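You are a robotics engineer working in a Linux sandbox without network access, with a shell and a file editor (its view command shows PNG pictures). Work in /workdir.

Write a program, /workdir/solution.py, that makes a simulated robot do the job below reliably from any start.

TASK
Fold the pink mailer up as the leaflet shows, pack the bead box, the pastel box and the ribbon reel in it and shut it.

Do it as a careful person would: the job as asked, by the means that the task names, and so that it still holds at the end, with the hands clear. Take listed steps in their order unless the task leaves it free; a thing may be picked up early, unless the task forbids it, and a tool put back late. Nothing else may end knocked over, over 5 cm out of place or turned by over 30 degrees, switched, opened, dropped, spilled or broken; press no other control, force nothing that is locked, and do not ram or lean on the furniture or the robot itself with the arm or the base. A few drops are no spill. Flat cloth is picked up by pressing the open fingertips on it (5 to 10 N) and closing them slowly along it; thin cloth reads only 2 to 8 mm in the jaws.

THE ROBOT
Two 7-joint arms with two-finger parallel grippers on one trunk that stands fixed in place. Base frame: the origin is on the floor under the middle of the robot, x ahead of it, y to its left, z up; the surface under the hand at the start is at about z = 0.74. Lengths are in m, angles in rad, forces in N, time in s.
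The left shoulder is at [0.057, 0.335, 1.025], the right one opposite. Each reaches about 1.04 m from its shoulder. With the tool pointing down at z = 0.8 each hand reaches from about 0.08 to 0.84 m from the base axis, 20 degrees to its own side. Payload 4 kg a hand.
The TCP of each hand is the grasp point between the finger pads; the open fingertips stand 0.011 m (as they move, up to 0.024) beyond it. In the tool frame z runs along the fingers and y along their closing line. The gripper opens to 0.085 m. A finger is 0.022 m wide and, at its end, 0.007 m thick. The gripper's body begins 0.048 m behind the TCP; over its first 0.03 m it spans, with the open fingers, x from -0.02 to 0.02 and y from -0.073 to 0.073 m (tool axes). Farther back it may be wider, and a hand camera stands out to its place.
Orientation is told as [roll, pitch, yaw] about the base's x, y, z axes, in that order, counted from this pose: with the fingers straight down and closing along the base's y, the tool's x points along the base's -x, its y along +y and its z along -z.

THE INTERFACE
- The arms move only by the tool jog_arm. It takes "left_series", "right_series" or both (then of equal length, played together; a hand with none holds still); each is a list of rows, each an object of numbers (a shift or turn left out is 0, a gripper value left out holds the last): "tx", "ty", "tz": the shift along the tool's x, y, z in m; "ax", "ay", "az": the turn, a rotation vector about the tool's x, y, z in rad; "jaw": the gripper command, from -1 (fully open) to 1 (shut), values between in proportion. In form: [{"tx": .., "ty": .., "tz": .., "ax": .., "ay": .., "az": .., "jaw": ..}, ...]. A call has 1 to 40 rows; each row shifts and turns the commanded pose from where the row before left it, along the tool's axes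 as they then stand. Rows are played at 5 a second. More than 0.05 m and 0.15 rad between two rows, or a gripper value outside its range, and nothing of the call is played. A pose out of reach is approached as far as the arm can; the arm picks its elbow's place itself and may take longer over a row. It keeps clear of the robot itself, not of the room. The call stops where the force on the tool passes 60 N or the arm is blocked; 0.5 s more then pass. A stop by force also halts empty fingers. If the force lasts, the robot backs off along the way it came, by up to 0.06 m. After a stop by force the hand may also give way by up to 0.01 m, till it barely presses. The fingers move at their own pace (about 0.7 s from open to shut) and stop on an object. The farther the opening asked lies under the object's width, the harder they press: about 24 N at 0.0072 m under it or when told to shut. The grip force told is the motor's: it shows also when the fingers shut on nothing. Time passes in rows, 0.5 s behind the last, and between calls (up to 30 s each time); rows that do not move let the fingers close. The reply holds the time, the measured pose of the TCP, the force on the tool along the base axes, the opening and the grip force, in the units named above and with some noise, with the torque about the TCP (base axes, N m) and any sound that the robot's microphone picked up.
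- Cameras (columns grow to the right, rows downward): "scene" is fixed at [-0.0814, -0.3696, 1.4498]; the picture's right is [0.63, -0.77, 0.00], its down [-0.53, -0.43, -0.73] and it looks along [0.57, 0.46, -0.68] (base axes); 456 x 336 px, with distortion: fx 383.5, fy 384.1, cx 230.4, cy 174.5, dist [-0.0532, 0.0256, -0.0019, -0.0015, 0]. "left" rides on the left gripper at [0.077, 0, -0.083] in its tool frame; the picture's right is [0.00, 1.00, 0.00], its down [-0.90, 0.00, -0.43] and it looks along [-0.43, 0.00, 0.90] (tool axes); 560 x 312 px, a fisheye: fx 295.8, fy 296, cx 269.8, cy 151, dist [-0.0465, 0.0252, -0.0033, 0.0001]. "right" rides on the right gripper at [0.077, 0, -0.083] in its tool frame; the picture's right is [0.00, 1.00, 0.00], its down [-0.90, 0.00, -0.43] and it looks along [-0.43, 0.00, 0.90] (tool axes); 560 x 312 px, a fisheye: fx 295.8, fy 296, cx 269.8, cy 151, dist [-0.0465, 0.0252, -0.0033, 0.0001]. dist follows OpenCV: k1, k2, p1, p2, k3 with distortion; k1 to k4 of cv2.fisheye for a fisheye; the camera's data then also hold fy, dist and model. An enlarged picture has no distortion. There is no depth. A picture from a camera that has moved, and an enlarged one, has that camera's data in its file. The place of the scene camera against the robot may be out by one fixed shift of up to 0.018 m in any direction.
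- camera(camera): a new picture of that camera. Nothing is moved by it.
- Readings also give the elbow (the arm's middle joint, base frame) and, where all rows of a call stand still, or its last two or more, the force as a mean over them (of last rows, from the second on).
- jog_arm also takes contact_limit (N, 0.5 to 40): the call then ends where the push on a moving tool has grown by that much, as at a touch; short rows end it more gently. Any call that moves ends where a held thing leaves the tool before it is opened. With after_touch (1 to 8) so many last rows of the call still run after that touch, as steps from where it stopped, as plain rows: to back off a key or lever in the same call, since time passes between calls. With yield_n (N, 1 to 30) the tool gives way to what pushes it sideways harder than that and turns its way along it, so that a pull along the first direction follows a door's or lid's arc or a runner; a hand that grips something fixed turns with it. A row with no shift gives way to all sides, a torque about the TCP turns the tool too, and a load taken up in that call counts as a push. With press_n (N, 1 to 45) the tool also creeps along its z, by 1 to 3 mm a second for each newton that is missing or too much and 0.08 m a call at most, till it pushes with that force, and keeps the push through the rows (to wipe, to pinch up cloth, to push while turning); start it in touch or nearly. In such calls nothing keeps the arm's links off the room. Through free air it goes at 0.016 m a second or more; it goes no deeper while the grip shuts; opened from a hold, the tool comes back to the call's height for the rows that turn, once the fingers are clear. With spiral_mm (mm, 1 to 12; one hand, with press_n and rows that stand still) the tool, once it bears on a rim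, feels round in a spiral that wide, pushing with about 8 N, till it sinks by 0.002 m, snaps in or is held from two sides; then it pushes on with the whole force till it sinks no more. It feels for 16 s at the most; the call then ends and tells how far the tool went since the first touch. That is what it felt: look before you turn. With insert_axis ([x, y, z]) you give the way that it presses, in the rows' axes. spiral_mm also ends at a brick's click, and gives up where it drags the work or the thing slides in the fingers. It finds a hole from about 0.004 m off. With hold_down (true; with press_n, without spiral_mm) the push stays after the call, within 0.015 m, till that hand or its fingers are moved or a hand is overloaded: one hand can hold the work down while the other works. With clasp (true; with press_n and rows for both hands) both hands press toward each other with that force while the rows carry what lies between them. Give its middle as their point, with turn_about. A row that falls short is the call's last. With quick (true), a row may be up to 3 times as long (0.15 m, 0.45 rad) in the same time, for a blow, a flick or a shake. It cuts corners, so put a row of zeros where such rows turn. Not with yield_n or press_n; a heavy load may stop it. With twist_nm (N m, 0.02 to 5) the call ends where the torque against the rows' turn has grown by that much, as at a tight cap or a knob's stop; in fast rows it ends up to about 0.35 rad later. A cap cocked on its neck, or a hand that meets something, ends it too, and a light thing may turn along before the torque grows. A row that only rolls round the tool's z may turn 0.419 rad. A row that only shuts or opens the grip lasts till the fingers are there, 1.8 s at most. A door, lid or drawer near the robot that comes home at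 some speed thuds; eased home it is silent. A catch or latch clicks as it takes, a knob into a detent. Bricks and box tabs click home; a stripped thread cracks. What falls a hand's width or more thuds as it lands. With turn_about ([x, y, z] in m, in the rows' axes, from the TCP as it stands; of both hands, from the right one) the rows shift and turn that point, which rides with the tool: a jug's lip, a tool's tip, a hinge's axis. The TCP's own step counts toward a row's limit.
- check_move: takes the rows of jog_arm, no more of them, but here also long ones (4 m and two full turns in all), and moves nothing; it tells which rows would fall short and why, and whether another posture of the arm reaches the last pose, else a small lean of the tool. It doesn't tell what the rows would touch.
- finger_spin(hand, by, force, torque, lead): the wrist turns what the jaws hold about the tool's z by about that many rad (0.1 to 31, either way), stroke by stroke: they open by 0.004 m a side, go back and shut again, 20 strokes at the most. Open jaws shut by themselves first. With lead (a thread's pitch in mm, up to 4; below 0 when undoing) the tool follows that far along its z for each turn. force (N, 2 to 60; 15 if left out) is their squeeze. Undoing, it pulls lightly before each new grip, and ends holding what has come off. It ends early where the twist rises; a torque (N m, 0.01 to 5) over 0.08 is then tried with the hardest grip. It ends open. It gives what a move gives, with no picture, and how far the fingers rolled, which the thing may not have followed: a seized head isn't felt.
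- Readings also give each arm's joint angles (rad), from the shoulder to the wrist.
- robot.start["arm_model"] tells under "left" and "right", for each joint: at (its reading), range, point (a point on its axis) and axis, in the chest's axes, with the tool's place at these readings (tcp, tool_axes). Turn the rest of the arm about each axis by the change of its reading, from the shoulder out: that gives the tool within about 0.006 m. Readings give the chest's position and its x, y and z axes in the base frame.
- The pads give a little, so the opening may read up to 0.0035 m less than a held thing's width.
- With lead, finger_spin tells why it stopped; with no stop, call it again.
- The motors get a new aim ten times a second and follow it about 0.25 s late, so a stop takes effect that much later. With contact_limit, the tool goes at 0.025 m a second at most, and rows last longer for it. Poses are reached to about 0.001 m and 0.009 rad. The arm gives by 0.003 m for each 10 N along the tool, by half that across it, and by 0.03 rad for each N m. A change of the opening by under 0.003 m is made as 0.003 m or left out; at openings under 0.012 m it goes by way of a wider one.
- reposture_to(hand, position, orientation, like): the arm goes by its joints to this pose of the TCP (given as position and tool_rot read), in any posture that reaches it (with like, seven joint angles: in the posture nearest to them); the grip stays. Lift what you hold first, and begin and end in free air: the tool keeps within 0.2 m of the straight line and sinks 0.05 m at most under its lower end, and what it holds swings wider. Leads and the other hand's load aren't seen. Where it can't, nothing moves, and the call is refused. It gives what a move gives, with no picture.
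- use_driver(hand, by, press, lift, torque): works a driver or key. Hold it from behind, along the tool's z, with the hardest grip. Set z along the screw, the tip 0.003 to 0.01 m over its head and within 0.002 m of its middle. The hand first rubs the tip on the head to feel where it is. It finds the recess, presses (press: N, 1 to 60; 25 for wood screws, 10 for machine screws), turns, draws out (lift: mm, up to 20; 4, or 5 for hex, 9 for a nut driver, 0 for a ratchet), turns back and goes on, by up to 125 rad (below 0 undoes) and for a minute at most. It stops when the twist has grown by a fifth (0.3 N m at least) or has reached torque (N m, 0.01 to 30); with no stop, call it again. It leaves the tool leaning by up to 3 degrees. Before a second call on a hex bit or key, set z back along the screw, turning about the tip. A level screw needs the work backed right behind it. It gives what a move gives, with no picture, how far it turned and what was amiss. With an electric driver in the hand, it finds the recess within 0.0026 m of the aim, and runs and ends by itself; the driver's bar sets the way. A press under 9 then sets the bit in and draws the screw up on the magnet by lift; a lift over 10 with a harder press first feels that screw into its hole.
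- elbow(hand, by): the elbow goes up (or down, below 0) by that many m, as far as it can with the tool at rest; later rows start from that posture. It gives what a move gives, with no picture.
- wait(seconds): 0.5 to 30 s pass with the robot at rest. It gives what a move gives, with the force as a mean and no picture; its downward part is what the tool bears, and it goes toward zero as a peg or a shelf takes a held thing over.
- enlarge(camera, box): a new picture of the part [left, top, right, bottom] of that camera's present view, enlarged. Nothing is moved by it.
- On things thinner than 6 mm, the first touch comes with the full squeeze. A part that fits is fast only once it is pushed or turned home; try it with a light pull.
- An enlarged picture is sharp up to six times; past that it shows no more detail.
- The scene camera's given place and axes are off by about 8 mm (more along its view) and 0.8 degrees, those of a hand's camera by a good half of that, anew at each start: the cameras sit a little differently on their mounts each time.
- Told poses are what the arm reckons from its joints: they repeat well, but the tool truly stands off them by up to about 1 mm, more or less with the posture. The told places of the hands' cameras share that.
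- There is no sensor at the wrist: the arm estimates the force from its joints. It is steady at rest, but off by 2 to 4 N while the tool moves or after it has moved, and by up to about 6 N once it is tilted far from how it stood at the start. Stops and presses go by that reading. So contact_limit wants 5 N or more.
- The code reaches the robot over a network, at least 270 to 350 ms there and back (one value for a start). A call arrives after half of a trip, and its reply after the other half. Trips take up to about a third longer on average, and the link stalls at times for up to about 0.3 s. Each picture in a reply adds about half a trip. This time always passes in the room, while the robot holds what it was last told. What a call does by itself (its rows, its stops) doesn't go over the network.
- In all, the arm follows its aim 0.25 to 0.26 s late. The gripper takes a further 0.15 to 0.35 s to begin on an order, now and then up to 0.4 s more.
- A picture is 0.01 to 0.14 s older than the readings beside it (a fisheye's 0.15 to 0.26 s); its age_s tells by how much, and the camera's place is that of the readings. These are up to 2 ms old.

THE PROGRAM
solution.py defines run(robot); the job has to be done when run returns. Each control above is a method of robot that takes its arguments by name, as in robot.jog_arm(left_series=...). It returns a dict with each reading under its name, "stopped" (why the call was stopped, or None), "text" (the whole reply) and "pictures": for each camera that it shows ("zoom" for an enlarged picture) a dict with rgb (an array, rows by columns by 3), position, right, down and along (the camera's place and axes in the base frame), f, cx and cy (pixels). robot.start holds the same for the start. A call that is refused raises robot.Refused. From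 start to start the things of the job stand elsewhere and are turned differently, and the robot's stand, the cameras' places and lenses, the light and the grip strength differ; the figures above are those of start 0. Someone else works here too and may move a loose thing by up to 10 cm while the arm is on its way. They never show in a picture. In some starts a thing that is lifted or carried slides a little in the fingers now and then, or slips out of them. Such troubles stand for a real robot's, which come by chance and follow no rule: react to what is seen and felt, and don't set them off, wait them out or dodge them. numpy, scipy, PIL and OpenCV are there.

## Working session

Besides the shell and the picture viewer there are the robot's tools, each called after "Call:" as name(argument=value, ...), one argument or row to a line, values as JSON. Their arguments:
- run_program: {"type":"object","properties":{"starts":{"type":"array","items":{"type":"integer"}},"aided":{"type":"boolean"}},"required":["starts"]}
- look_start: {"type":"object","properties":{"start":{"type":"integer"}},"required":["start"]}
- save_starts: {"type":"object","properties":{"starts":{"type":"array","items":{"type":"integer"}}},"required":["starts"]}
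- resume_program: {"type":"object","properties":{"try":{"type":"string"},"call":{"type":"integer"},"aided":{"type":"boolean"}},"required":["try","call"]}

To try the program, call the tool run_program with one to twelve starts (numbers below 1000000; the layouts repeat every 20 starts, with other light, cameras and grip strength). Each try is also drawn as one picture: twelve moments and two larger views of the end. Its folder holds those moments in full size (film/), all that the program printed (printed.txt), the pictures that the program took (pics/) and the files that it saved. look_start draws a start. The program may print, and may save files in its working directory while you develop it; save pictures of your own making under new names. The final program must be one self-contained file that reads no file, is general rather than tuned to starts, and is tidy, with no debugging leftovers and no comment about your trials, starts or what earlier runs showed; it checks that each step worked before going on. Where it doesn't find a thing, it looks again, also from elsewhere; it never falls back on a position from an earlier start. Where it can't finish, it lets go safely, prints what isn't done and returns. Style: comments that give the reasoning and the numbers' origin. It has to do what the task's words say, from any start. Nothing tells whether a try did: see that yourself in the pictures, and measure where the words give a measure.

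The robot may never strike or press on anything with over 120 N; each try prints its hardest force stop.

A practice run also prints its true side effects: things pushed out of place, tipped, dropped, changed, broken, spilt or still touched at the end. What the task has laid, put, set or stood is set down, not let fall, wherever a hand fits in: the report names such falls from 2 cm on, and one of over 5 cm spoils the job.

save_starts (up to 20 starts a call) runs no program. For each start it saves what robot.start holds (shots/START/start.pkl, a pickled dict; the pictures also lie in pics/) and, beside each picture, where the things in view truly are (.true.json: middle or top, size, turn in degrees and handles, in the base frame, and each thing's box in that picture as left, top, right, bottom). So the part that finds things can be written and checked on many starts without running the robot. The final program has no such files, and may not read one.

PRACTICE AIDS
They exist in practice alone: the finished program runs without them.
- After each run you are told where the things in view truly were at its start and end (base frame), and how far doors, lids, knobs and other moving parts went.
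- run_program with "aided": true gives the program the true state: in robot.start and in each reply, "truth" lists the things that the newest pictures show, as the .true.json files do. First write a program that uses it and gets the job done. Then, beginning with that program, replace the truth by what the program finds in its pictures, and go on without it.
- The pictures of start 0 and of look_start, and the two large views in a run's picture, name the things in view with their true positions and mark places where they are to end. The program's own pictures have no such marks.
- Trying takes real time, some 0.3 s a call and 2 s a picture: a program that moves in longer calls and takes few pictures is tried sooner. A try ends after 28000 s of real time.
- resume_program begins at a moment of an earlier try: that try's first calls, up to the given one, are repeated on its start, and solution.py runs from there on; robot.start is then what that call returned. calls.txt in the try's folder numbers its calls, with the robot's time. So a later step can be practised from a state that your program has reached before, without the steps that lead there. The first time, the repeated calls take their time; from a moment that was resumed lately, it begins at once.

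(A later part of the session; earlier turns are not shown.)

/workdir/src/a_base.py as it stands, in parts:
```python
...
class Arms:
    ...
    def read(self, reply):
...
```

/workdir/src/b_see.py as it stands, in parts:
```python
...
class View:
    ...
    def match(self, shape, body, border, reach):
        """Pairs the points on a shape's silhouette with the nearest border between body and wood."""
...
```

```bash
cd /workdir; cat src/b_see.py
```

```text
# ---------------------------------------------------------------------------------------------
# Seeing
#
# Things are found by fitting their known shape to the line where their colour gives way to the
# table's wood. A shape is a list of closed rings of points that together cover its body.
# ---------------------------------------------------------------------------------------------

# The border found between a bright colour and wood lies this many pixels outside the true edge.
BLEED = 0.9


def ring(corners, spacing=7):
    """A closed outline with points every few mm."""
    corners = np.asarray(corners, float)
    return np.vstack([np.linspace(a, b, int(np.linalg.norm(b - a) / spacing) + 1, endpoint=False)
                      for a, b in zip(corners, np.roll(corners, -1, axis=0))])


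def at_height(points, z):
    return np.concatenate([points, np.full(points.shape[:-1] + (1,), float(z))], axis=-1)


PANEL_RINGS = [(name, at_height(ring(panel[3]), z)) for name, panel in PANELS.items() for z in (0, CARD)]


def mailer_shape(box):
    places = panel_places(box.folds)
    turn, shift = yawed(box.yaw), vec(box.x, box.y, box.table)
    return [(points @ places[name][0].T + places[name][1]) @ turn.T + shift for name, points in PANEL_RINGS]


class Good:
    """A thing to pack: its colour and size, where it lies, and how it goes into the mailer."""

    def __init__(self, name, colour, length, width, berth, lean=0, tilt=0, round_=False):
        self.name, self.colour, self.length, self.width, self.round = name, colour, length, width, round_
        self.berth, self.lean, self.tilt = vec(*berth), lean, tilt
        self.height = 18
        self.radius = width / 2 if round_ else np.hypot(length, width) / 2
        self.place, self.yaw, self.packed = None, 0, False

    def shape(self, x, y, yaw, floor):
        """At yaw 0 the width lies along y, as a hand's closing line does."""
        if self.round:
            corners = [(cos(a), sin(a)) for a in range(0, 360, 10)]
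        else:
            corners = [(1, 1), (-1, 1), (-1, -1), (1, -1)]
        outline = ring(np.array(corners) * (self.length / 2, self.width / 2), 4)
        return [at_height(outline, z) @ yawed(yaw).T + (x, y, floor) for z in np.linspace(0, self.height, 4)]

    def grip(self, place, floor, yaw, lean, gap):
        """A pose with the pads on the good's sides, as low as leaning and tilting let the fingertips be."""
        ahead = vec(cos(yaw), sin(yaw))
        low = 2.5 + 11 * abs(sin(lean)) + 8 * abs(sin(self.tilt))
        return pose(*(place - 8 * np.tan(np.radians(lean)) * ahead), floor + low, yaw, lean * ahead, gap)

    def grips(self, floor, for_packing):
        """All ways to take it where it lies, or just those with which it can go into its berth."""
        step = 30 if self.round else 180 if for_packing else 90
        return [self.grip(self.place, floor, self.yaw + turn, lean, self.length if turn % 180 else self.width)
                for turn in range(-540, 541, step) for lean in ([self.lean] if for_packing else (0, -22, 22))]


def chroma(picture):
    """log(red/green), log(blue/green) and brightness; shade and exposure change the first two little."""
    rgb = cv2.GaussianBlur(np.asarray(picture["rgb"], np.float32), (0, 0), 0.7) + 6
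    return np.log(rgb[..., 0] / rgb[..., 1]), np.log(rgb[..., 2] / rgb[..., 1]), rgb.mean(axis=2)


class Camera:
    """What is learnt about a hand camera: its shift and turn on the mount, and its colour cast."""

    def __init__(self):
        self.mount = np.zeros(6)
        self.cast = 0.0

    def balance(self, pictures):
        """In white light the card's top shows 3 % more blue than green."""
        u, v, bright = np.concatenate([chroma(p) for p in pictures], axis=1)
        pink = (bright > 70) & (bright < 235) & (u > 0.12) & (np.abs(v) < 0.7 * u)
        if pink.sum() > 2000:
            self.cast = float(np.median(v[pink])) - 0.03


class View:
    """A picture of a hand camera, taken with shut fingers, and its colours.

    In the plane of the two log ratios wood lies toward -62 degrees and the card toward 0, its
    walls down to -20, since the table lights them.
    """

    def __init__(self, picture, camera):
        self.picture, self.mount = picture, camera.mount
        self.eye = 1000 * np.asarray(picture["position"], float)
        self.axes = np.array([picture["right"], picture["down"], picture["along"]], float)
        u, v, self.bright = chroma(picture)
        cast = camera.cast * np.interp(self.bright, (235, 255), (1, 0))
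        u, v = u + 0.25 * cast, v - cast
        hue, strength = np.degrees(np.arctan2(v, u)), np.hypot(u, v)
        # The hand's own fingers hide the picture's lower middle.
        rows, columns = np.indices(hue.shape)
        aside, down = np.abs(columns - picture["cx"]) / picture["f"], (rows - picture["cy"]) / picture["f"]
        self.free = down < np.interp(aside, (0.13, 0.16, 0.3, 0.62), (0.07, 0.2, 0.27, 0.52))
        lit = self.free & (self.bright > 30)
        # In strong light the camera washes all colours out. The card, being paler, turns white first.
        glare = np.interp(self.bright, (180, 225), (0, 1))
        white = lit & (self.bright > 240) & (strength < 0.1)
        self.wood = lit & ~white & (hue < -36) & (hue > -82 - 18 * glare) & (strength > 0.14 - 0.06 * glare)
        self.colour = {"pink": white | lit & (hue >= -36) & (hue < 75) & (u > 0.13 - 0.12 * glare) & (v < 0.2) & (u < 0.75),
                       "red": lit & (np.abs(hue) < 30) & (u > 0.5),
                       "green": lit & (hue < -105) & (hue > -160) & (strength > 0.3),
                       "blue": lit & (hue > 95) & (hue < 160) & (strength > 0.2)}
        self.bodies, self.ratios, self.hue = {"pink": self.colour["pink"]}, (u, v), hue
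        # For each colour a measure that passes through zero on the way from it to wood.
        pinkness = u * sin(36) + v * cos(36) + 0.1 * white
        self.border = {"pink": pinkness, "red": pinkness, "green": 0.01 - u, "blue": v - u + 0.12}

    def pixels(self, points):
        """The fisheye's projection, with the camera's place on its mount corrected."""
        p = self.picture
        local = ((points - self.eye) @ self.axes.T - self.mount[:3]) @ turned(self.mount[3:], 1)
        off = np.hypot(local[..., 0], local[..., 1]) + 1e-9
        angle = np.minimum(np.arctan2(off, local[..., 2]), 1.3)
        radius = angle * (1 + sum(k * angle ** (2 * i + 2) for i, k in enumerate(p["dist"])))
        return local[..., :2] * (radius / off)[..., None] * (p["f"], p["fy"]) + (p["cx"], p["cy"])

    @staticmethod
    def sample(image, pixels, outside=0.0):
        return ndimage.map_coordinates(image.astype(np.float32), [pixels[..., 1], pixels[..., 0]], order=1, cval=outside)

    def silhouette(self, shape):
        mask = np.zeros(self.wood.shape, np.uint8)
        for points in shape:
            cv2.fillPoly(mask, [np.round(self.pixels(points) * 16).astype(np.int32)], 1, shift=4)
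        return mask.astype(bool)

    def without(self, shape):
        """The same view, blind to what a shape covers."""
        view, shown = copy.copy(self), ~ndimage.binary_dilation(self.silhouette(shape), iterations=4)
        view.free, view.wood = self.free & shown, self.wood & shown
        view.colour, view.bodies = {name: mask & shown for name, mask in self.colour.items()}, {}
        return view

    def body(self, colour):
        """The goods are convex; they have dark sides, and labels as pale as wood in a coloured frame."""
        if colour not in self.bodies:
            patches = ndimage.binary_closing(self.colour[colour], iterations=4).astype(np.uint8)
            for outline in cv2.findContours(patches, cv2.RETR_EXTERNAL, cv2.CHAIN_APPROX_SIMPLE)[0]:
                cv2.fillConvexPoly(patches, cv2.convexHull(outline), 1)
            other = self.free & ~self.wood & (~self.colour["pink"] | (colour == "red"))
            self.bodies[colour] = (patches > 0) | other
        return self.bodies[colour]

    def bare(self):
        """The table's wood, without the labels that look like it."""
        return self.wood & ~self.body("green") & ~self.body("blue")

    def card(self):
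        """What is surely card: not the reel, nor dark things that the card's light tints pink."""
        pink = self.colour["pink"] & ~self.colour["red"]
        return pink & (self.bright > 0.5 * np.median(self.bright[pink])) if pink.any() else pink

    def agreement(self, shape, colour):
        """The pixels under a shape that belong to a thing of this colour, less those of bare wood."""
        covered, body = self.silhouette(shape), self.body(colour)
        return int(body[covered].sum()) - int((self.wood & ~body)[covered].sum())

    def match(self, shape, body, border, reach):
        """Pairs the points on a shape's silhouette with the nearest border between body and wood."""
        covered = self.silhouette(shape)
        rings = [self.pixels(points) for points in shape]
        at = np.vstack(rings)
        along = np.vstack([np.roll(r, -1, axis=0) - np.roll(r, 1, axis=0) for r in rings])
        out = along[:, ::-1] * (1, -1) / (np.linalg.norm(along, axis=1, keepdims=True) + 1e-9)
        out[self.sample(covered, at + 2 * out) > 0.5] *= -1

        def across(image, steps, outside=0.0):
            return self.sample(image, at[:, None] + out[:, None] * steps[..., None], outside)

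        exposed = across(covered, vec(1.5, 3, 6), 1.0).max(axis=1) < 0.5
        steps = np.arange(-reach, reach + 0.1, 0.5)
        profile = across(border, steps)
        inner, outer = profile[:, :-1], profile[:, 1:]
        crossing = steps[:-1] + 0.5 * inner / np.maximum(inner - outer, 1e-9)
        true = (inner > 0) & (outer <= 0) & (across(body, steps[:-1] - 3) > 0.5) & (across(self.wood, steps[:-1] + 4) > 0.5)
        nearest = np.argmin(np.where(true, np.abs(crossing), np.inf), axis=1)
        found = np.flatnonzero(exposed & true.any(axis=1))
        return found, out[found], at[found] + out[found] * (crossing[found, nearest[found], None] - BLEED)


def fit_outline(views, colour, shape_of, guess, spread, reaches=(14, 7, 3)):
    """Adjusts a shape's parameters to the pictures. Returns them and how many points came to fit."""
    values, spread = np.array(guess, float), np.asarray(spread, float)
    for reach in reaches:
        shape = shape_of(values)
        pairs = [v.match(shape, v.body(colour), v.border[colour], reach) for v in views]

        def misfit(values):
            points = np.vstack(shape_of(values))
            return np.concatenate([((v.pixels(points[found]) - border) * out).sum(axis=1)
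                                   for v, (found, out, border) in zip(views, pairs)])

        def cost(values):
            # Stray pairs count less and less; neighbouring points do not err independently.
            off, scale = misfit(values), reach / 4
            return np.r_[np.sign(off) * scale * np.sqrt(np.log1p((off / scale) ** 2)) / 1.5, (values - guess) / spread]

        values = optimize.least_squares(cost, values, x_scale=spread, max_nfev=8).x
    return values, int((np.abs(misfit(values)) < 1.5).sum())


def track_mailer(views, box, bench, doubts=()):
    """Fits the partly folded mailer. Returns it, and the share of its silhouette that is amiss.

    Doubts are other angles that some creases may have; one is believed if it fits clearly better.
    """
    names = [name for name in PANELS if name != "floor"]
    bare = [v.bare() for v in views]
    # The leaflet's drawings of the mailer are pink too.
    card = [v.card() & ~v.silhouette(bench.leaflet_shape(box.table)) for v in views]

    def mailer_of(values):
        mailer = Mailer(*values[:3], box.table)
        mailer.folds.update(zip(names, values[3:]))
        return mailer

    def fitted(place, doubt):
        folds = vec(*[doubt.get(name, box.folds[name]) for name in names])
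        # A crease that is untouched or locked is known well; a free one has sprung back more or less.
        free = (folds != 0) & (folds != 90)
        values, _ = fit_outline(views, "pink", lambda v: mailer_shape(mailer_of(v)), np.r_[place, folds],
                                np.r_[15, 15, 5, np.where(free, 8, 1)])
        shape, amiss, area = mailer_shape(mailer_of(values)), 0, 1
        for view, wood, pink in zip(views, bare, card):
            covered = view.silhouette(shape)
            depth = ndimage.distance_transform_edt(covered) - ndimage.distance_transform_edt(~covered)
            stray = pink & (depth < -2) & (depth > -40)
            amiss, area = amiss + (wood & (depth > 2)).sum() + stray.sum(), area + (covered & view.free).sum()
        values[3:] = np.where(free, values[3:], folds)
        return amiss / area + 0.002 * bool(doubt), mailer_of(values)

    def best_at(place):
        return min((fitted(place, doubt) for doubt in ({}, *doubts)), key=lambda result: result[0])

    misfit, seen = best_at((box.x, box.y, box.yaw))
    for name in ("back", "lid"):
        # Ten degrees in a crease under the lid take its far end out of the fit's reach.
        if misfit > 0.02 and seen.folds[name] not in (0, 90):
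            others = [fitted((seen.x, seen.y, seen.yaw), {**seen.folds, name: seen.folds[name] + a}) for a in (-10, 10)]
            misfit, seen = min((misfit, seen), *others, key=lambda result: result[0])
    if misfit > 0.04:
        # It may have been moved: try places and turns all around for where the card is on pink.
        unmoved = Mailer(0, 0, 0, box.table)
        unmoved.folds = box.folds
        points = np.vstack([(r[::5] + r.mean(axis=0) / 4) * 0.8 for r in mailer_shape(unmoved)[::2]])
        shifts = np.stack(np.meshgrid(*[np.arange(-130, 131, 10)] * 2, [0]), -1).reshape(-1, 1, 3) + (box.x, box.y, 0)
        best = (-np.inf,)
        for yaw in box.yaw + np.arange(-60, 61, 5):
            score = sum(v.sample(1.0 * v.colour["pink"] - v.wood, v.pixels(points @ yawed(yaw).T + shifts)) for v in views).mean(axis=1)
            best = max(best, (score.max(), *shifts[score.argmax(), 0, :2], yaw))
        misfit, seen = min((misfit, seen), best_at(best[1:]), key=lambda result: result[0])
    return seen, misfit


def vacated(view, box, hand):
    """The share of the mailer's expected silhouette that is bare table, where a hand doesn't hide it."""
    circle = np.array([(cos(a), sin(a), 0) for a in range(0, 360, 30)])
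    balls = [middle + 1.4 * radius * circle @ view.axes for middle, radius in zip(*hand_balls(hand))]
    view = view.without(balls)
    covered = ndimage.binary_erosion(view.silhouette(mailer_shape(box)), iterations=4) & view.free
    return view.bare()[covered].sum() / max(covered.sum(), 1)


def lies_inside(good, view, box):
    """Whether a good shows on the mailer's floor.

    The pink walls tint all in there, so colours are told against the floor's own. A good then
    has 650 square mm or more of its colour, and the others' labels have less than 60 of it.
    """
    floor = np.stack(np.meshgrid(np.arange(-54, 55, 2), np.arange(-78, 79, 2), [CARD + good.height]), -1)
    u, v = (view.sample(ratio, view.pixels(box.point(floor))) for ratio in view.ratios)
    u, v = u - np.median(u), v - np.median(v)
    coloured = {"red": u > 0.3, "green": (u < -0.35) & (v < -0.2), "blue": (u < -0.25) & (v > 0.1)}
    return 4 * coloured[good.colour].sum() > 300


class TableMap:
    """The table top as several views show it, in squares of 4 mm."""

    CELL = 4.0

    def __init__(self, views, table):
        self.views, self.table = views, table
        self.points = np.stack(np.meshgrid(np.arange(80, 960, self.CELL), np.arange(-680, 680, self.CELL), indexing="ij"), -1)

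    def share(self, image_of, z=0):
        """The mean of an image over the views that see each square, at a height above the table."""
        total = seen = 0
        for view in self.views:
            pixels = view.pixels(at_height(self.points, self.table + z))
            weight = view.sample(view.free, pixels)
            total, seen = total + weight * view.sample(image_of(view), pixels), seen + weight
        return total / np.maximum(seen, 0.5)

    def cells(self, points):
        return (np.asarray(points)[..., :2] - self.points[0, 0]) / self.CELL

    def look_up(self, grid, points):
        return View.sample(grid, self.cells(points)[..., ::-1])

    def find_blank(self):
        """The flat blank's best score, and the place and turn at which it covers most pink and least else."""
        evidence = self.share(lambda v: 2.0 * v.colour["pink"] - 1).astype(np.float32)
        # Farther out than a hand reaches stands the leaflet, which is white and pink.
        in_reach = self.points[..., 0] < 700
        best = (-np.inf,)
        for yaw in range(-180, 180, 4):
            stamp = np.zeros((151, 151), np.float32)
            for points in mailer_shape(Mailer(0, 0, yaw, 0))[::2]:
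                cv2.fillPoly(stamp, [np.round(points[:, 1::-1] / self.CELL + 75).astype(np.int32)], 1)
            score = cv2.filter2D(evidence, -1, stamp / stamp.sum(), borderType=cv2.BORDER_CONSTANT) * in_reach
            best = max(best, (score.max(), *self.points.reshape(-1, 2)[score.argmax()], yaw))
        return best

    def find_bench(self):
        """Finds the table's near and right edges and the leaflet's foot as steps in the map."""
        wood, hue, shade = (self.share(image) for image in (lambda v: v.wood, lambda v: v.hue, lambda v: np.log2(v.bright)))
        # The floor is wood too, but half as bright as the table and 13 degrees redder.
        surely = (wood > 0.9) & (np.abs(self.points - (520, 0)) < (150, 350)).all(axis=-1)
        top = wood * np.clip(1 + (shade - np.median(shade[surely]) - (hue - np.median(hue[surely])) / 13) / 2, 0, 1)
        xs, ys = self.points[:, 0, 0], self.points[0, :, 1]

        def squared(grid, yaw):
            return self.look_up(grid, self.points @ yawed(yaw)[:2, :2].T)

        def rise(profile, at, allowed, cells):
            step = ndimage.correlate1d(profile, np.r_[-np.ones(cells), np.ones(cells)] / cells, axis=0, mode="nearest")
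            step = np.where(allowed, step, -1)
            index = np.unravel_index(step.argmax(), step.shape)
            return step.max(), at[index[0]] - self.CELL / 2, index

        ahead = (ys > -300) & (ys < 400)
        _, near, yaw = max((*rise(squared(top, a)[:, ahead].mean(axis=1), xs, (xs > 110) & (xs < 460), 3)[:2], a)
                           for a in np.arange(-10, 10.1, 0.5))
        along = (xs > near + 100) & (xs < near + 450)
        covered = np.minimum(top + self.share(lambda v: v.card()), 1)
        right = rise(squared(covered, yaw)[along].mean(axis=0), ys, ys < -150, 15)[1]
        # The leaflet is 420 mm wide. It leans away, so in the map nothing of it lies before its foot.
        strips = ndimage.uniform_filter1d(squared(wood, yaw), int(420 / self.CELL), axis=1)
        allowed = (xs > near + 380)[:, None] & (xs < near + 580)[:, None] & (np.abs(ys) < 300)
        _, foot, index = rise(-strips, xs, allowed, 5)
        return Bench(yaw, near, right, foot, ys[index[1]])

    def find_colour(self, colour, allowed, z=15):
        """The middle of the strongest patch of a colour, 60 mm across, and the share of it there."""
        share = self.share(lambda v: v.colour[colour], z) * allowed
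        patches = ndimage.uniform_filter(share, 15)
        peak = self.points.reshape(-1, 2)[patches.argmax()]
        weight = share * (np.linalg.norm(self.points - peak, axis=-1) < 55) + 1e-12
        return np.average(self.points.reshape(-1, 2), axis=0, weights=weight.ravel()), patches.max()


class Bench:
    """The free part of the table, in axes turned to its edges."""

    def __init__(self, yaw, near, right, foot, leaflet):
        self.yaw, self.near, self.right, self.foot, self.leaflet = yaw, near, right, foot, leaflet

    def squared(self, points):
        return np.moveaxis(np.asarray(points)[..., :2] @ yawed(self.yaw)[:2, :2], -1, 0)

    def inside(self, points):
        """How far points lie inside the table's edges. Its left part, past y = 520, is used by others."""
        x, y = self.squared(points)
        return np.minimum.reduce([x - self.near, y - self.right, 520 - y, self.foot + 130 - x])

    def from_leaflet(self, points, height=0):
        """The leaflet leans back by 36 degrees."""
        x, y = self.squared(points)
        return np.maximum((self.foot - x) * cos(36) + height * sin(36), np.abs(y - self.leaflet) - 210)

    def leaflet_shape(self, table):
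        """It is 300 mm high; 30 mm are added to each side, as its place is known only roughly."""
        corners = [(self.foot + up * sin(36), self.leaflet + y, table + up * cos(36))
                   for up, y in ((0, -240), (0, 240), (300, 240), (300, -240))]
        return [ring(corners, 30) @ yawed(self.yaw).T]


def find_good(good, chart, allowed):
    """Updates where a good lies on the table; tells whether it was seen."""
    place, share = chart.find_colour(good.colour, allowed)
    if share < 0.02:
        return False
    around = ring(vec(*place, chart.table) + 45 * np.array([(1, 0, 0), (0, 1, 0), (-1, 0, 0), (0, -1, 0)]))
    view = max(chart.views, key=lambda v: v.sample(v.free, v.pixels(around)).mean() - np.linalg.norm(v.eye - around[0]) / 3000)

    def shape_of(values):
        return good.shape(*values, chart.table)

    # The label may be off the middle, so place and turn are first tried out over the whole patch.
    guess = vec(*place, 0)
    for step, turns in ((10, range(0, 180, 20)), (4, (-7, 0, 7))):
        guess = max((guess + (step * i, step * k, a) for i in (-1, 0, 1) for k in (-1, 0, 1) for a in ([0] if good.round else turns)),
                    key=lambda values: view.agreement(shape_of(values), good.colour))
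    values, _ = fit_outline([view], good.colour, shape_of, guess, (6, 6, 10), (6, 3))
    covered = view.silhouette(shape_of(values))
    area = max(covered.sum(), 50)
    # Even with its label a good is a sixth or more of its own colour; the rim of a green mat is not.
    if view.agreement(shape_of(values), good.colour) < 0.5 * area or view.colour[good.colour][covered].sum() < 0.1 * area:
        return False
    good.place, good.yaw = values[:2], 0 if good.round else values[2]
    return True
```

```bash
cd /workdir; cat dev/lg.py; cat dev/wrap.py; cat dev/m1.py dev/m5.py dev/mk.sh dev/final.sh; sed -n 280,300p runs/047_start315/log.txt | cut -c1-600
```

```text
import sys,re
run,hand,a,b=sys.argv[1],sys.argv[2],int(sys.argv[3]),int(sys.argv[4])
L=open(f'/workdir/runs/{run}/log.txt').read().split('\n')
for i,l in enumerate(L):
    m=re.match(r'(\d+) t=',l)
    if m and a<=int(m.group(1))<=b:
        parts=l.split(' | ')
        p=parts[0] if hand=='L' else parts[1]
        p=re.sub(r' q \[.*','',p); p=re.sub(r'^\d+ t=\S+ ','',p)
        print(m.group(1),re.sub(r'\s+',' ',p),'|',' '.join(parts[2:]),'|',L[i+1].strip()[:70])


import os, pickle
np.set_printoptions(precision=1, suppress=True, linewidth=170)
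START = int(os.getcwd().split('start')[-1].split('_')[0]) if 'start' in os.getcwd() else 0
VAR = START // 20
def ab(n): return ''.join(w[0] for w in n.split()).upper() if n != 'lid' else 'LID'


class Dev(Job):
    def __init__(self, robot):
        super().__init__(robot)
        self.truth = {}; self.n = -1; self.shown = {}; self.rec = []
        a = self.arms
        read = a.read
        def reading(reply):
            for t in reply.get('truth') or []:
                self.truth[t['name']] = t
            if False and reply.get('stopped') and 'as was asked' not in reply['stopped'] and 'left the tool' not in reply['stopped']: print('   STOP', self.n + 1, reply['stopped'][:110])
            r = read(reply); self.n += 1; a.reply = reply
            with open('log.txt', 'a') as f:
                f.write(f"{self.n} t={reply.get('clock')} " + ' | '.join(f"{h[0].upper()} aim {a.aim[h]} off {a.at[h]-a.aim[h]} f {a.force[h]} q {np.round(reply.get(h+'_joint angles', 0), 1)}" for h in HANDS) + ' | ' + self.state() + '\n      ' + ' / '.join(l for l in reply.get('text', '').split('\n') if not any(l.startswith(k) for k in ('left_', 'right_', 'left joints', 'right joints', 'chest', 'clock', 'truth')))[:400] + '\n')
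            for h, p in (reply.get('pictures') or {}).items():
                if self.n > 0 and p and self.box: pickle.dump((h, p, self.cameras[h].mount, self.cameras[h].cast, vars(self.box), self.truth), open(f'view{self.n:03d}.pkl', 'wb'))
            return r
        a.read = reading
        reading(robot.start)

    def state(self):
        m = self.truth.get('pink mailer')
        if not m: return ''
        return (f"M {m['centre'][0]*1000:.0f},{m['centre'][1]*1000:.0f},{m['centre'][2]*1000-741:.0f} y{wrap(m['yaw']+90):.0f} t{m['tilt']} | "
              + ' '.join(f"{ab(n[12:])}{t['now']:.0f}" for n, t in sorted(self.truth.items()) if 'now' in t and 'mailer' in n and abs(t['now']) > 2.5 and (abs(t['now'] - 90) > 4.6 or n.endswith(('lid', 'flap', 'back wall')))))

    def note(self, tag, seen=None, good=None):
        a = self.arms; f = lambda h: ','.join(f'{v:.0f}' for v in a.force[h])
        extra = ''
        if seen: extra = ' || ' + ' '.join(f'{ab(n)}{v:.0f}' for n, v in seen.folds.items() if v not in (0, 90))
        if good and good.name in self.truth: t = self.truth[good.name]; extra = f" || true {np.array(t['centre'])*1e3} {t['yaw']}"
        with open('notes.txt', 'a') as o:
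            o.write(f"#{self.n} {tag} t={a.reply.get('clock')} fL {f('left')} fR {f('right')} | {self.state()}{extra}\n")
        with open(f'state{self.n:03d}.pkl', 'wb') as o:
            if seen: pickle.dump(dict(box=vars(seen), clicks=self.clicks, aim=a.aim, side=self.side, bench=vars(self.bench), cams={h: vars(c) for h, c in self.cameras.items()},
                                 goods=[(g.place, g.yaw, g.packed) for g in self.goods], flat=getattr(self, 'flat', None), upright=getattr(self, 'upright', None)), o)
        if not seen: os.remove(f'state{self.n:03d}.pkl')


def guarded(robot, body):
    j = Dev(robot)
    try:
        body(j)
    except Trouble as e:
        import traceback
        print('TROUBLE', e, [f'{t.name}:{t.lineno}' for t in traceback.extract_tb(e.__traceback__)][2:]); j.note('at trouble')
def run(robot): Dev(robot).do()
def restore(j, path):
    S = pickle.load(open(path, 'rb'))
    j.box = Mailer(0, 0, 0, 0); f = j.box.folds; vars(j.box).update(S['box']); j.box.folds = {**f, **j.box.folds}; j.clicks = S['clicks']; j.bench = Bench(**S['bench'])
    for h in HANDS:
        vars(j.cameras[h]).update(S['cams'][h]); j.arms.aim[h] = S['aim'][h].copy()
    j.arms.read(j.arms.robot.wait(seconds=0.5))
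    for g, (p, y, k) in zip(j.goods, S['goods']): g.place, g.yaw, g.packed = p, y, k
    j.flat, j.upright, j.side = S['flat'], S['upright'], S['side']
    j.chart = TableMap([], j.box.table)
def body(j):
    restore(j, '/workdir/runs/045_start229/state359.pkl')
    j.slack = []
    j.stage(*list(j.steps())[-1])
    j.retire(*HANDS)
    print(open('notes.txt').read())
def run(robot): guarded(robot, body)
#!/bin/bash
# mk.sh main.py : builds solution.py for a dev run
cd /workdir; cat src/[a-y]_*.py dev/wrap.py dev/$1 > solution.py; python3 -m py_compile solution.py
#!/bin/bash
# builds the tidy single file
cd /workdir; cat src/[a-z]_*.py | grep -v '^\s*self\.note(' > solution.py; python3 -m py_compile solution.py; grep -n "note" solution.py
      taken
140 t=344.7 L aim [421.5 216.3 909.9  45.   -0.   10.    0. ] off [-0.3 -0.4 -0.1 -0.1 -0.   0.2  0. ] f [ 0.  -0.8  0.6] q [ 1.   0.5  1.2  2.   2.5 -1.1 -0.3] | R aim [ 461.5  -23.7 1069.9    0.     0.     0.     0. ] off [ 0.1 -1.2  0.1 -0.2  0.1 -0.   0. ] f [ 0.2 -0.6  0.5] q [ 0.2  0.7 -1.   1.1  0.6  1.7  2.1] | M 451,1,0 y0 t0 | BW88 LBE81 LFE84
      
141 t=None L aim [421.4 216.2 909.8  44.9  -0.   10.1   0. ] off [-0.2 -0.3 -0.  -0.1 -0.   0.1  0. ] f [ 0.  -0.8  0.6] q 0 | R aim [ 461.5  -24.2 1069.9   -0.1    0.    -0.     0. ] off [ 0.  -0.7  0.1 -0.1  0.1 -0.   0. ] f [ 0.2 -0.6  0.5] q 0 | M 451,1,0 y0 t0 | BW88 LBE81 LFE84
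      taken
142 t=350.5 L aim [421.4 216.2 909.8  44.9  -0.   10.1   0. ] off [-0.1 -0.6  0.6 -0.2  0.   0.   0. ] f [-0.5 -0.6 -0.5] q [ 1.   0.5  1.2  2.   2.5 -1.1 -0.3] | R aim [393.3 -29.7 821.9 -89.8   0.1 -25.   40. ] off [ 0.9  0.3 -0.1  0.1  0.4 -0.3  0.4] f [-3.4  1.6  1.1] q [-0.1  0.7 -0.7  2.1  0.1  0.4  1. ] | M 451,1,0 y0 t0 | BW88 LBE81 LFE84
      
143 t=351.6 L aim [421.4 216.2 909.8  44.9  -0.   10.1   0. ] off [ 0.  -0.7  0.5 -0.2  0.   0.   0. ] f [-0.9 -0.4 -1. ] q [ 1.   0.5  1.2  2.   2.5 -1.1 -0.3] | R aim [393.3 -29.7 781.9 -89.8   0.1 -25.   40. ] off [ 0.2  0.1  0.6  0.2 -0.1  0.   0.4] f [-0.5  1.7  2.8] q [-0.   0.7 -0.7  2.1  0.2  0.2  1. ] | M 451,1,0 y0 t0 | BW88 LBE81 LFE84
      
144 t=353.2 L aim [421.4 216.2 909.8  44.9  -0.   10.1   0. ] off [-0.1 -0.6  0.5 -0.2  0.   0.   0. ] f [-1.  -0.5 -1. ] q [ 1.   0.5  1.2  2.   2.5 -1.1 -0.3] | R aim [393.3 -29.7 781.9 -89.8   0.1 -25.    0. ] off [ 0.4  0.5  0.4  0.1 -0.3  0.1  3.2] f [-0.8  1.4  2.1] q [-0.   0.7 -0.7  2.1  0.2  0.2  1. ] | M 453,1,1 y0 t0 | BW88 LBE81 LFE84
      
145 t=356.1 L aim [443.4 247.5 766.9  15.2  -0.1  56.    0. ] off [-0.2 -0.3  0.6  0.2 -0.  -0.2  0. ] f [-0.9 -0.7 -1. ] q [-0.3  1.   0.3  1.9  2.  -1.3  1.2] | R aim [393.3 -29.7 781.9 -89.8   0.1 -25.    0. ] off [ 0.2  0.6  0.2  0.2 -0.1  0.1  2.8] f [-1.1  1.   2.2] q [-0.   0.7 -0.7  2.1  0.2  0.2  1. ] | M 452,1,1 y0 t0 | BW88 LBE81 LFE84
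      
146 t=357.6 L aim [443.3 247.3 767.1  15.2  -0.2  55.9   0. ] off [-0.1 -0.2  0.2  0.2 -0.1 -0.2  0. ] f [-1.6 -0.9 -0.4] q [-0.3  1.   0.3  1.9  2.  -1.3  1.2] | R aim [391.1 -42.7 796.7 -89.6  -2.8 -40.    0. ] off [-0.2  0.3  0.4  0.1  0.1 -0.   2.8] f [-0.1  1.8  0.5] q [-0.4  0.9 -0.9  2.2  0.2  0.   1.1] | M 452,-4,27 y0 t15 | BW88 LBE81 LFE84
      
147 t=359.0 L aim [443.5 192.5 766.9  15.2  -0.1  56.    0. ] off [-0.  -1.  -0.1  0.3 -0.1 -0.3  0. ] f [ 0.2  0.5 -1. ] q [-0.2  1.   0.3  2.   1.9 -1.2  1.2] | R aim [391.1 -42.7 796.7 -89.6  -2.8 -40.    0. ] off [0.  0.1 0.3 0.1 0.1 0.  2.8] f [-0.7  1.7  0.1] q [-0.4  0.9 -0.9  2.2  0.2  0.   1.1] | M 452,-4,27 y0 t15 | BW88 LBE81 LFE84
      
148 t=360.5 L aim [443.5 192.5 766.9  15.2  -0.1  56.    0. ] off [-0.   0.4  0.   0.3 -0.1 -0.3  0. ] f [-0.6  0.6 -2.1] q [-0.2  1.   0.3  2.   1.9 -1.2  1.2] | R aim [391.1 -29.7 781.8 -89.2  -2.7 -25.    0. ] off [-0.1 -0.2  0.5 -0.3 -0.6 -0.   2.8] f [-1.5 -0.8  3.7] q [ 0.   0.7 -0.6  2.2  0.1  0.1  1. ] | M 452,-1,4 y0 t3 | BW88 LBE81 LFE84 LIW7 LOW17 LWT8
      
149 t=364.1 L aim [443.8 101.3 851.2   0.2  -0.1  40.    0. ] off [ 0.1 -0.4  0.2  0.1 -0.4 -0.   0. ] f [ 0.4  1.6 -2. ] q [ 0.2  0.6  0.3  2.1  2.  -1.   0.9] | R aim [391.1 -29.7 781.8 -89.2  -2.7 -25.    0. ] off [-0.2 -0.2  0.6 -0.1 -0.1 -0.1  2.8] f [-1.4 -0.4  0. ] q [ 0.   0.7 -0.6  2.2  0.1  0.1  1. ] | M 452,0,4 y0 t3 | BW88 LIW6 LOW83 LWT7
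      
```

```bash
cd /workdir; python3 - <<'E'
import re
L=open('runs/047_start315/log.txt').read().split('\n')
for i,l in enumerate(L):
    m=re.match(r'(\d+) t=',l)
    if m and int(m.group(1))<=300:
        p=l.split(' | ')[0]
        q=re.search(r' q \[(.*)\]',p)
        if q:
            a=re.search(r'aim \[(.*?)\] off \[(.*?)\]',p)
            n=int(m.group(1))
            if n<40 or n%6==0 or n>284: print(n,re.sub(r'\s+',' ',a.group(1)),'| q',re.sub(r'\s+',' ',q.group(1)),'|',L[i+1].strip()[:150])
E
```

```text
0  452.9 81.1 1014.2 0.1 -0. -0. 85.2 | q  0.3 0.4 -0.5 1.4 0.2 1.3 2.4 | 
1  450. 250. 1000. 30. 0. 0. 85.2 | q -0.4 0.3 -0.8 1.7 0.2 1.2 2.2 | 
2  450.1 249.8 1000.1 30.1 -0.1 -0. 85.2 | q -0.4 0.3 -0.8 1.7 0.2 1.2 2.2 | 
3  400. 130. 1080. 0. 22. 0. 0. | q -0. 0.6 -0.9 1.1 0.2 1.9 2.4 | 
6  470. 160. 1080. 90. -0. 18. 0. | q -0.3 0.3 -0.6 1.4 -0.1 1.4 1.3 | 
9  540. 130. 1080. 180. -10. 0. 0. | q  0.3 0.4 -0.2 1.2 0.2 1.4 -0.5 | 
12  450. 250. 1020. 20. 0. 0. 0. | q -0.4 0.3 -0.8 1.6 0.2 1.3 2.4 | 
13 296.2 190.1 909.9 45. -0. 10. 0.  | q -0.4 0.1 -0.8 2.2 -0.2 0.8 2.1 | 
15 264.8 146.7 763.9 -7.2 0. 0. 0.  | q  0.3 0.5 -0.5 2.4 0.8 0.4 1.8 | 
16 264.6 146.5 728. -7.2 0.1 0.1 0.  | q  0.4 0.6 -0.4 2.4 0.9 0.3 1.7 | stopped in row 8 (left hand): the force on the tool changed by as much as was asked; the commanded pose now lies on the row's line, as far along as th
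17 265.1 146.9 740.2 -7.2 0.1 0.1 0.  | q  0.4 0.6 -0.4 2.4 0.9 0.3 1.7 | stopped in row 8 (right hand): the force on the tool changed by as much as was asked; the commanded pose now lies on the row's line, as far along as t
18 274.7 133.9 739.7 -7.2 0. 0. 0.  | q  0.4 0.6 -0.4 2.4 0.8 0.3 1.7 | 
19 291.4 151.6 739.7 0. 0. 0. 0.  | q  0.4 0.6 -0.4 2.4 0.8 0.3 1.7 | 
20 288. 155. 889.9 0. 0. 0. 0.  | q -0.1 0.3 -0.9 2.2 0.3 0.8 2.2 | 
21 333. 215. 909.9 45. 0. 10. 0.  | q -0.5 0.2 -0.8 2.2 -0.1 0.8 2.1 | 
23 223.2 29.9 748.9 -0.3 0. 0. 0.  | q  0.6 0.7 -0.6 2.2 0.8 0.5 1.3 | 
24 222.8 30.1 749.2 -0.4 0. -0. 0.  | q  0.7 0.7 -0.6 2.2 0.8 0.5 1.3 | stopped in row 5 (right hand): the force on the tool changed by as much as was asked; the commanded pose now lies on the row's line, as far along as t
25 222.8 30.1 749.2 -0.4 0. -0. 0.  | q  0.7 0.7 -0.6 2.2 0.8 0.5 1.3 | 
26 222.8 30.1 724.2 -0.4 0. -0. 0.  | q  0.7 0.7 -0.6 2.2 0.8 0.5 1.3 | stopped in row 4 (left hand): the force on the tool changed by as much as was asked; the commanded pose now lies on the row's line, as far along as th
27 238.2 29.9 739.7 -0.3 0. 0. 0.  | q  0.6 0.7 -0.6 2.2 0.8 0.5 1.3 | 
28 239.8 29.8 739.7 -0.3 0. 0. 0.  | q  0.6 0.7 -0.6 2.2 0.8 0.5 1.3 | 
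29 252.6 29.8 772.4 -0.3 -12. 0.1 0.  | q  0.9 0.6 -0.4 2.2 0.9 0.5 1.1 | 
30 228.8 31.5 740.5 -0.3 0. 0. 0.  | q  0.7 0.7 -0.6 2.2 0.8 0.5 1.3 | 
31 243.8 31.4 739.7 -0.3 0. 0. 0.  | q  0.6 0.7 -0.6 2.2 0.8 0.5 1.3 | 
32 257. 31.4 773.4 -0.3 -12. 0.1 0.  | q  0.9 0.6 -0.4 2.2 1. 0.5 1.1 | 
33 340.4 31. 775.4 -0.3 -16. 15.1 0.  | q  1.3 0.6 0.6 2.4 1.1 -0.3 1.2 | 
34 340.4 31. 775.4 -0.3 -16. 15.1 0.  | q  1.3 0.6 0.6 2.4 1.1 -0.3 1.2 | 
35 273.4 31.3 866.2 -0.3 -12.5 7.6 0.  | q  2. 0.5 1.3 2.3 2.4 -0.6 -0.2 | 
36 273.4 31.4 866.3 -0.3 -12.5 7.5 0.  | q  2. 0.5 1.3 2.3 2.4 -0.6 -0.2 | 
37 273.4 31.4 866.3 -0.3 -12.5 7.5 0.  | q  2. 0.5 1.3 2.3 2.4 -0.6 -0.2 | 
38 338.7 215.8 909.9 45. 0. 10. 0.  | q  1.4 0.3 1.5 2.2 2.5 -1. -0.3 | 
42 400.8 200.8 919.8 24.5 0.2 30. 0.  | q  0.6 0.4 1. 2.1 2.3 -1.2 0.4 | 
48 617.5 55.8 787.9 24.5 0.6 70. 0.  | q  0.2 1.3 0.4 1.4 1.5 -1.6 0.6 | 
54 587. 56. 852.6 24.5 7.7 68.4 0.  | q  0.2 1.1 0.4 1.4 1.7 -1.7 0.4 | 
60 390.3 0.7 767.3 24.5 12.1 7.9 0.  | q  1. 0.8 0.7 1.7 2.3 -1.1 -0.4 | 
66 390.3 0.7 760.4 24.5 12.1 7.9 0.  | q  1. 0.8 0.7 1.7 2.3 -1. -0.4 | 
72 339. 215.6 910.2 45. -0.1 9.9 0.  | q  1.2 0.2 1.1 2.2 2.7 -0.9 -0.6 | 
84 471.9 146.8 797.4 0.1 -10.1 39.3 0.  | q  0.1 0.7 0.3 2.2 1.7 -0.9 1.4 | 
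96 389.3 30.4 781.9 90.1 -0. 25. 40.  | q  1. 0.7 0.8 2.1 1.7 -0.9 -0.8 | 
102 392.8 30.4 781.9 90.1 -0. 25. 0.  | q  1. 0.7 0.8 2.1 1.8 -0.9 -0.8 | 
114 391.8 30.8 781.9 90. 0. 25. 0.  | q  1.1 0.8 1. 2.1 1.7 -1.1 -0.7 | 
120 389.6 30.8 781.8 89.3 -2.8 25. 0.  | q  1.1 0.8 1. 2.2 1.6 -1. -0.7 | 
126 389.6 30.8 781.8 89.3 -2.8 25. 0.  | q  1.1 0.8 1. 2.2 1.6 -1. -0.7 | 
132 389.6 30.8 781.8 89.3 -2.8 25. 0.  | q  1.2 0.8 1. 2.2 1.6 -1. -0.7 | 
138  460.6 25.8 1069.9 0. -0. 0. 0.  | q  1.2 0.6 1. 1.1 2.7 -1.7 -0.3 | 
144 421.4 216.2 909.8 44.9 -0. 10.1 0.  | q  1. 0.5 1.2 2. 2.5 -1.1 -0.3 | 
150 443.8 66.7 842.7 0.2 -0.1 30. 0.  | q  0.5 0.5 0.3 2. 2.1 -0.8 0.6 | 
156 443.8 77.2 763.5 0.2 -0. 7.1 38.4 | q  0.9 0.7 0.5 1.9 2.4 -0.7 0.2 | 
162 443.8 90.5 758.9 0.2 0. 0. 0.  | q  1. 0.8 0.6 1.8 2.5 -0.8 0.  | 
168 422. 215.5 909.9 45. 0. 10. 0.  | q  0.9 0.4 1. 2. 2.6 -1. -0.4 | 
174 425. 214.5 909.8 45. -0.1 9.9 0.  | q  0.9 0.4 1. 2. 2.6 -1. -0.4 | 
180  445.1 149.6 1000. 0.2 0.1 20. 0.  | q  0.8 0.3 0.8 1.7 2.6 -1.3 0.2 | 
186  445.1 149.6 1000. 0.2 0.1 20. 0.  | q  0.8 0.3 0.8 1.7 2.6 -1.3 0.2 | 
192  445.1 149.6 1000. 0.2 0.1 20. 0.  | q  0.8 0.3 0.8 1.7 2.6 -1.3 0.2 | 
198  445.1 149.6 1000. 0.2 0.1 20. 0.  | q  0.8 0.3 0.8 1.7 2.6 -1.3 0.2 | 
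204  445.1 149.6 1000. 0.2 0.1 20. 0.  | q  0.8 0.3 0.8 1.7 2.6 -1.3 0.2 | stopped in row 13 (right hand): the force on the tool changed by as much as was asked; the commanded pose now lies on the row's line, as far along as 
210 425.1 214.3 909.8 45. -0. 10. 0.  | q  0.9 0.4 1. 2. 2.6 -1. -0.4 | 
216 445.1 149.5 999.9 0. -0. 20. 0.  | q  0.8 0.3 0.8 1.7 2.6 -1.2 0.2 | 
240  444.9 149.5 1000.1 -0. 0.1 20. 0.  | q  0.8 0.3 0.8 1.7 2.6 -1.2 0.2 | 
246 424.9 216.1 909.9 45. 0. 10. 0.  | q  0.8 0.4 0.9 2. 2.6 -1. -0.4 | 
252 484.1 324.6 774.4 91.9 0. 0. 61.  | q  0.6 0.8 0.9 1.9 2.3 -0.9 -0.8 | 
282  464.9 26.1 1069.9 0. -0. 0. 0.  | q  1. 0.5 0.8 1.1 2.8 -1.6 -0.4 | 
286 424.7 216. 909.4 45. -0. 10. 0.  | q  0.8 0.4 0.9 2. 2.6 -1. -0.4 | 
287 424.7 216. 909.4 45. -0. 10. 0.  | q  0.8 0.4 0.9 2. 2.6 -1. -0.4 | 
288 424.7 216. 909.4 45. -0. 10. 0.  | q  0.8 0.4 0.9 2. 2.6 -1. -0.4 | 
289 522.8 54.5 943.7 270.1 -0.1 82. 70.  | q  0.6 1. 1.5 1.8 1.9 -2.1 -3.1 | left hand out of reach, approached as far as the arm can: row 28 (row 28: joint 6, 7 at its end (1 is at the shoulder); short by 0.003 m and 0.122 rad
290 522.8 54.5 943.7 270.1 -0.1 82. 70.  | q  0.6 1. 1.5 1.9 1.9 -2.1 -3.1 | left hand out of reach, approached as far as the arm can: row 1 (row 1: joint 6, 7 at its end (1 is at the shoulder); short by 0.023 m and 0.122 rad)
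291 522.8 54.5 943.7 270.1 -0.1 82. 70.  | q  0.6 1. 1.5 1.9 1.9 -2.1 -3.1 | left hand out of reach, approached as far as the arm can: row 1 (row 1: joint 6, 7 at its end (1 is at the shoulder); short by 0.022 m and 0.105 rad)
292  469.4 263.5 1044.9 242.1 0.1 41.7 85.  | q  0.5 0.9 1.5 1.8 1.9 -2.1 -3.1 | left hand out of reach, approached as far as the arm can: row 6 (row 6: joint 6, 7 at its end (1 is at the shoulder); short by 0.008 m and 0.0 rad)
293  469.4 263.5 1044.9 242.1 0.1 41.7 85.  | q  0.5 0.9 1.5 1.8 1.9 -2.1 -3.1 | stopped in row 2 (right hand): the force on the tool changed by as much as was asked; the commanded pose now lies on the row's line, as far along as t
294  469.4 263.5 1044.9 242.1 0.1 41.7 85.  | q  0.5 0.9 1.5 1.8 1.9 -2.1 -3.1 | 
295 426.1 214.4 909.9 45. 0. 10. 0.  | q  0.9 0.5 0.9 2.1 2.3 -0.9 -0.2 | 
296 426.1 214.4 909.9 45. 0. 10. 0.  | q  0.9 0.4 1. 2. 2.5 -1.1 -0.4 | 
297 426.1 214.4 909.9 45. 0. 10. 0.  | q  0.9 0.4 1. 2. 2.5 -1.1 -0.4 | 
299 426.1 214.3 909.9 45. 0. 10. 0.  | q  0.9 0.4 1. 2. 2.5 -1.1 -0.4 | 
300 426.1 214.3 909.9 45. 0. 10. 0.  | q  0.9 0.4 1. 2. 2.5 -1.1 -0.4 | 
```

```bash
cd /workdir; cat > dev/flip.py <<'E'
import re,glob,sys
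for d in sorted(glob.glob('runs/0[3-9][0-9]_start*')):
    if int(d[5:8])<int(sys.argv[1]): continue
    try: L=open(d+'/log.txt').read().split('\n')
    except: continue
    out=[]
    for k,h in enumerate('LR'):
        neg=[];mn=9
        for l in L:
            m=re.match(r'(\d+) t=',l)
            if not m: continue
            p=l.split(' | ')[k]
            q=re.search(r' q \[(.*)\]',p)
            if q:
                q=[float(x) for x in q.group(1).split()]
                if int(m.group(1))>2:
                    mn=min(mn,q[5])
                    if q[5]<0: neg.append(int(m.group(1)))
        runs=[]
        for n in neg:
            if runs and n-runs[-1][1]<6: runs[-1][1]=n
            else: runs.append([n,n])
        out.append(f'{h} min {mn} {runs[:6]}')
    print(d[5:],*out)
E
python3 dev/flip.py 36
```

```text
036_start0 L min -0.3 [[58, 59], [105, 105], [322, 323]] R min -0.4 [[72, 79], [120, 120], [339, 340]]
036_start10 L min -0.4 [[50, 51], [97, 97], [233, 234]] R min -0.5 [[64, 83], [112, 112], [244, 245]]
036_start12 L min -0.3 [[226, 227]] R min -0.2 [[237, 238]]
036_start14 L min -0.3 [[50, 51], [97, 97], [233, 234]] R min -0.3 [[65, 69], [112, 112], [244, 245]]
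036_start18 L min -0.3 [[378, 379]] R min -0.3 [[395, 396]]
036_start3 L min -0.4 [[96, 96], [508, 509]] R min -0.4 [[63, 70], [111, 111], [525, 526]]
036_start4 L min -0.3 [[74, 74], [210, 211]] R min -0.3 [[227, 228]]
036_start7 L min 0.1 [] R min -0.2 [[242, 243]]
037_start101 L min -0.3 [[62, 63], [109, 109], [246, 247]] R min -0.4 [[76, 83], [124, 124], [257, 258]]
037_start102 L min -0.4 [[47, 48], [94, 94], [229, 230]] R min -0.3 [[62, 67], [109, 109], [240, 241]]
037_start105 L min -0.3 [[33, 34], [80, 80], [230, 231]] R min -0.3 [[48, 53], [109, 109], [241, 242]]
037_start106 L min -0.4 [[33, 34], [96, 96], [244, 245]] R min -0.4 [[47, 54], [111, 111], [261, 262]]
037_start108 L min -0.3 [[257, 258]] R min -0.2 [[89, 89], [268, 269]]
037_start109 L min -0.2 [[105, 105], [319, 320]] R min -0.4 [[72, 82], [91, 91], [330, 331]]
037_start111 L min -0.1 [[33, 34], [80, 80]] R min -0.2 [[48, 54], [95, 95]]
037_start113 L min -0.3 [[65, 66], [112, 112], [266, 267]] R min -0.3 [[79, 86], [127, 127], [277, 278]]
037_start115 L min -0.3 [[33, 34], [80, 80], [230, 231]] R min -0.4 [[47, 54], [95, 95], [241, 242]]
037_start116 L min -0.4 [[217, 218]] R min -0.2 [[48, 53], [95, 95], [228, 229]]
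037_start117 L min -0.3 [[47, 48], [94, 94], [288, 289]] R min -0.4 [[61, 68], [299, 300]]
037_start119 L min -0.4 [[33, 34], [80, 80], [275, 276]] R min -0.4 [[47, 66], [292, 293]]
038_start111 L min 0.5 [] R min 0.2 []
045_start121 L min -0.3 [[63, 64], [110, 110], [333, 334]] R min -0.3 [[77, 84], [140, 140], [344, 345]]
045_start200 L min -0.3 [[65, 66], [112, 112], [354, 355]] R min -0.4 [[79, 86], [127, 127], [283, 283], [365, 366]]
045_start211 L min -0.3 [[59, 60], [112, 112], [319, 320]] R min -0.3 [[79, 86], [127, 127], [330, 331]]
045_start216 L min -0.4 [[343, 344]] R min -0.2 [[48, 52], [95, 95], [266, 268], [354, 355]]
045_start229 L min -0.3 [[118, 118], [337, 338], [372, 373]] R min -0.4 [[85, 92], [133, 133], [348, 349], [381, 382]]
045_start237 L min -0.2 [[47, 48], [94, 94], [357, 358]] R min -0.4 [[61, 68], [368, 369]]
045_start242 L min -0.4 [[47, 48], [94, 94], [298, 299]] R min -0.3 [[61, 68], [109, 109], [309, 310]]
045_start244 L min -0.2 [[290, 291]] R min -0.3 [[301, 302]]
045_start250 L min -0.4 [[49, 50], [96, 96], [332, 333]] R min -0.5 [[63, 82], [111, 111], [343, 344]]
045_start252 L min -0.3 [[303, 304]] R min -0.2 [[105, 105], [314, 315]]
045_start267 L min -0.0 [] R min -0.2 [[244, 245], [373, 374]]
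045_start284 L min -0.3 [[351, 352]] R min -0.2 [[362, 363]]
046_start229 L min -0.3 [[37, 38]] R min -0.3 [[25, 26]]
047_start301 L min -0.3 [[63, 64], [113, 113], [380, 381]] R min -0.3 [[78, 85], [129, 129], [309, 311], [392, 393]]
047_start303 L min -0.3 [[105, 105], [328, 329]] R min -0.4 [[70, 77], [121, 121], [340, 341]]
047_start305 L min -0.4 [[310, 311]] R min -0.2 [[63, 67], [113, 113], [322, 323]]
047_start306 L min -0.3 [[33, 34], [83, 83], [367, 368]] R min -0.4 [[48, 55], [99, 99], [284, 285], [292, 292], [379, 380]]
047_start307 L min -0.2 [[353, 354]] R min -0.3 [[127, 127], [228, 229], [365, 366]]
047_start308 L min -0.3 [[309, 310]] R min -0.2 [[96, 96], [321, 322]]
047_start309 L min -0.1 [[108, 108], [324, 325]] R min -0.5 [[73, 80], [171, 172], [336, 337]]
047_start313 L min -0.3 [[61, 62], [111, 111], [372, 373]] R min -0.3 [[77, 81], [127, 127], [384, 385]]
047_start314 L min -0.3 [[50, 51], [100, 100], [342, 343]] R min -0.3 [[65, 72], [116, 116], [354, 355]]
047_start315 L min -2.1 [[33, 378]] R min -0.4 [[48, 55], [99, 99]]
047_start318 L min -0.3 [[354, 355]] R min -0.2 [[366, 367]]
047_start319 L min -0.4 [[33, 34], [83, 83], [301, 302]] R min -0.4 [[48, 55], [99, 99], [313, 314]]
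```

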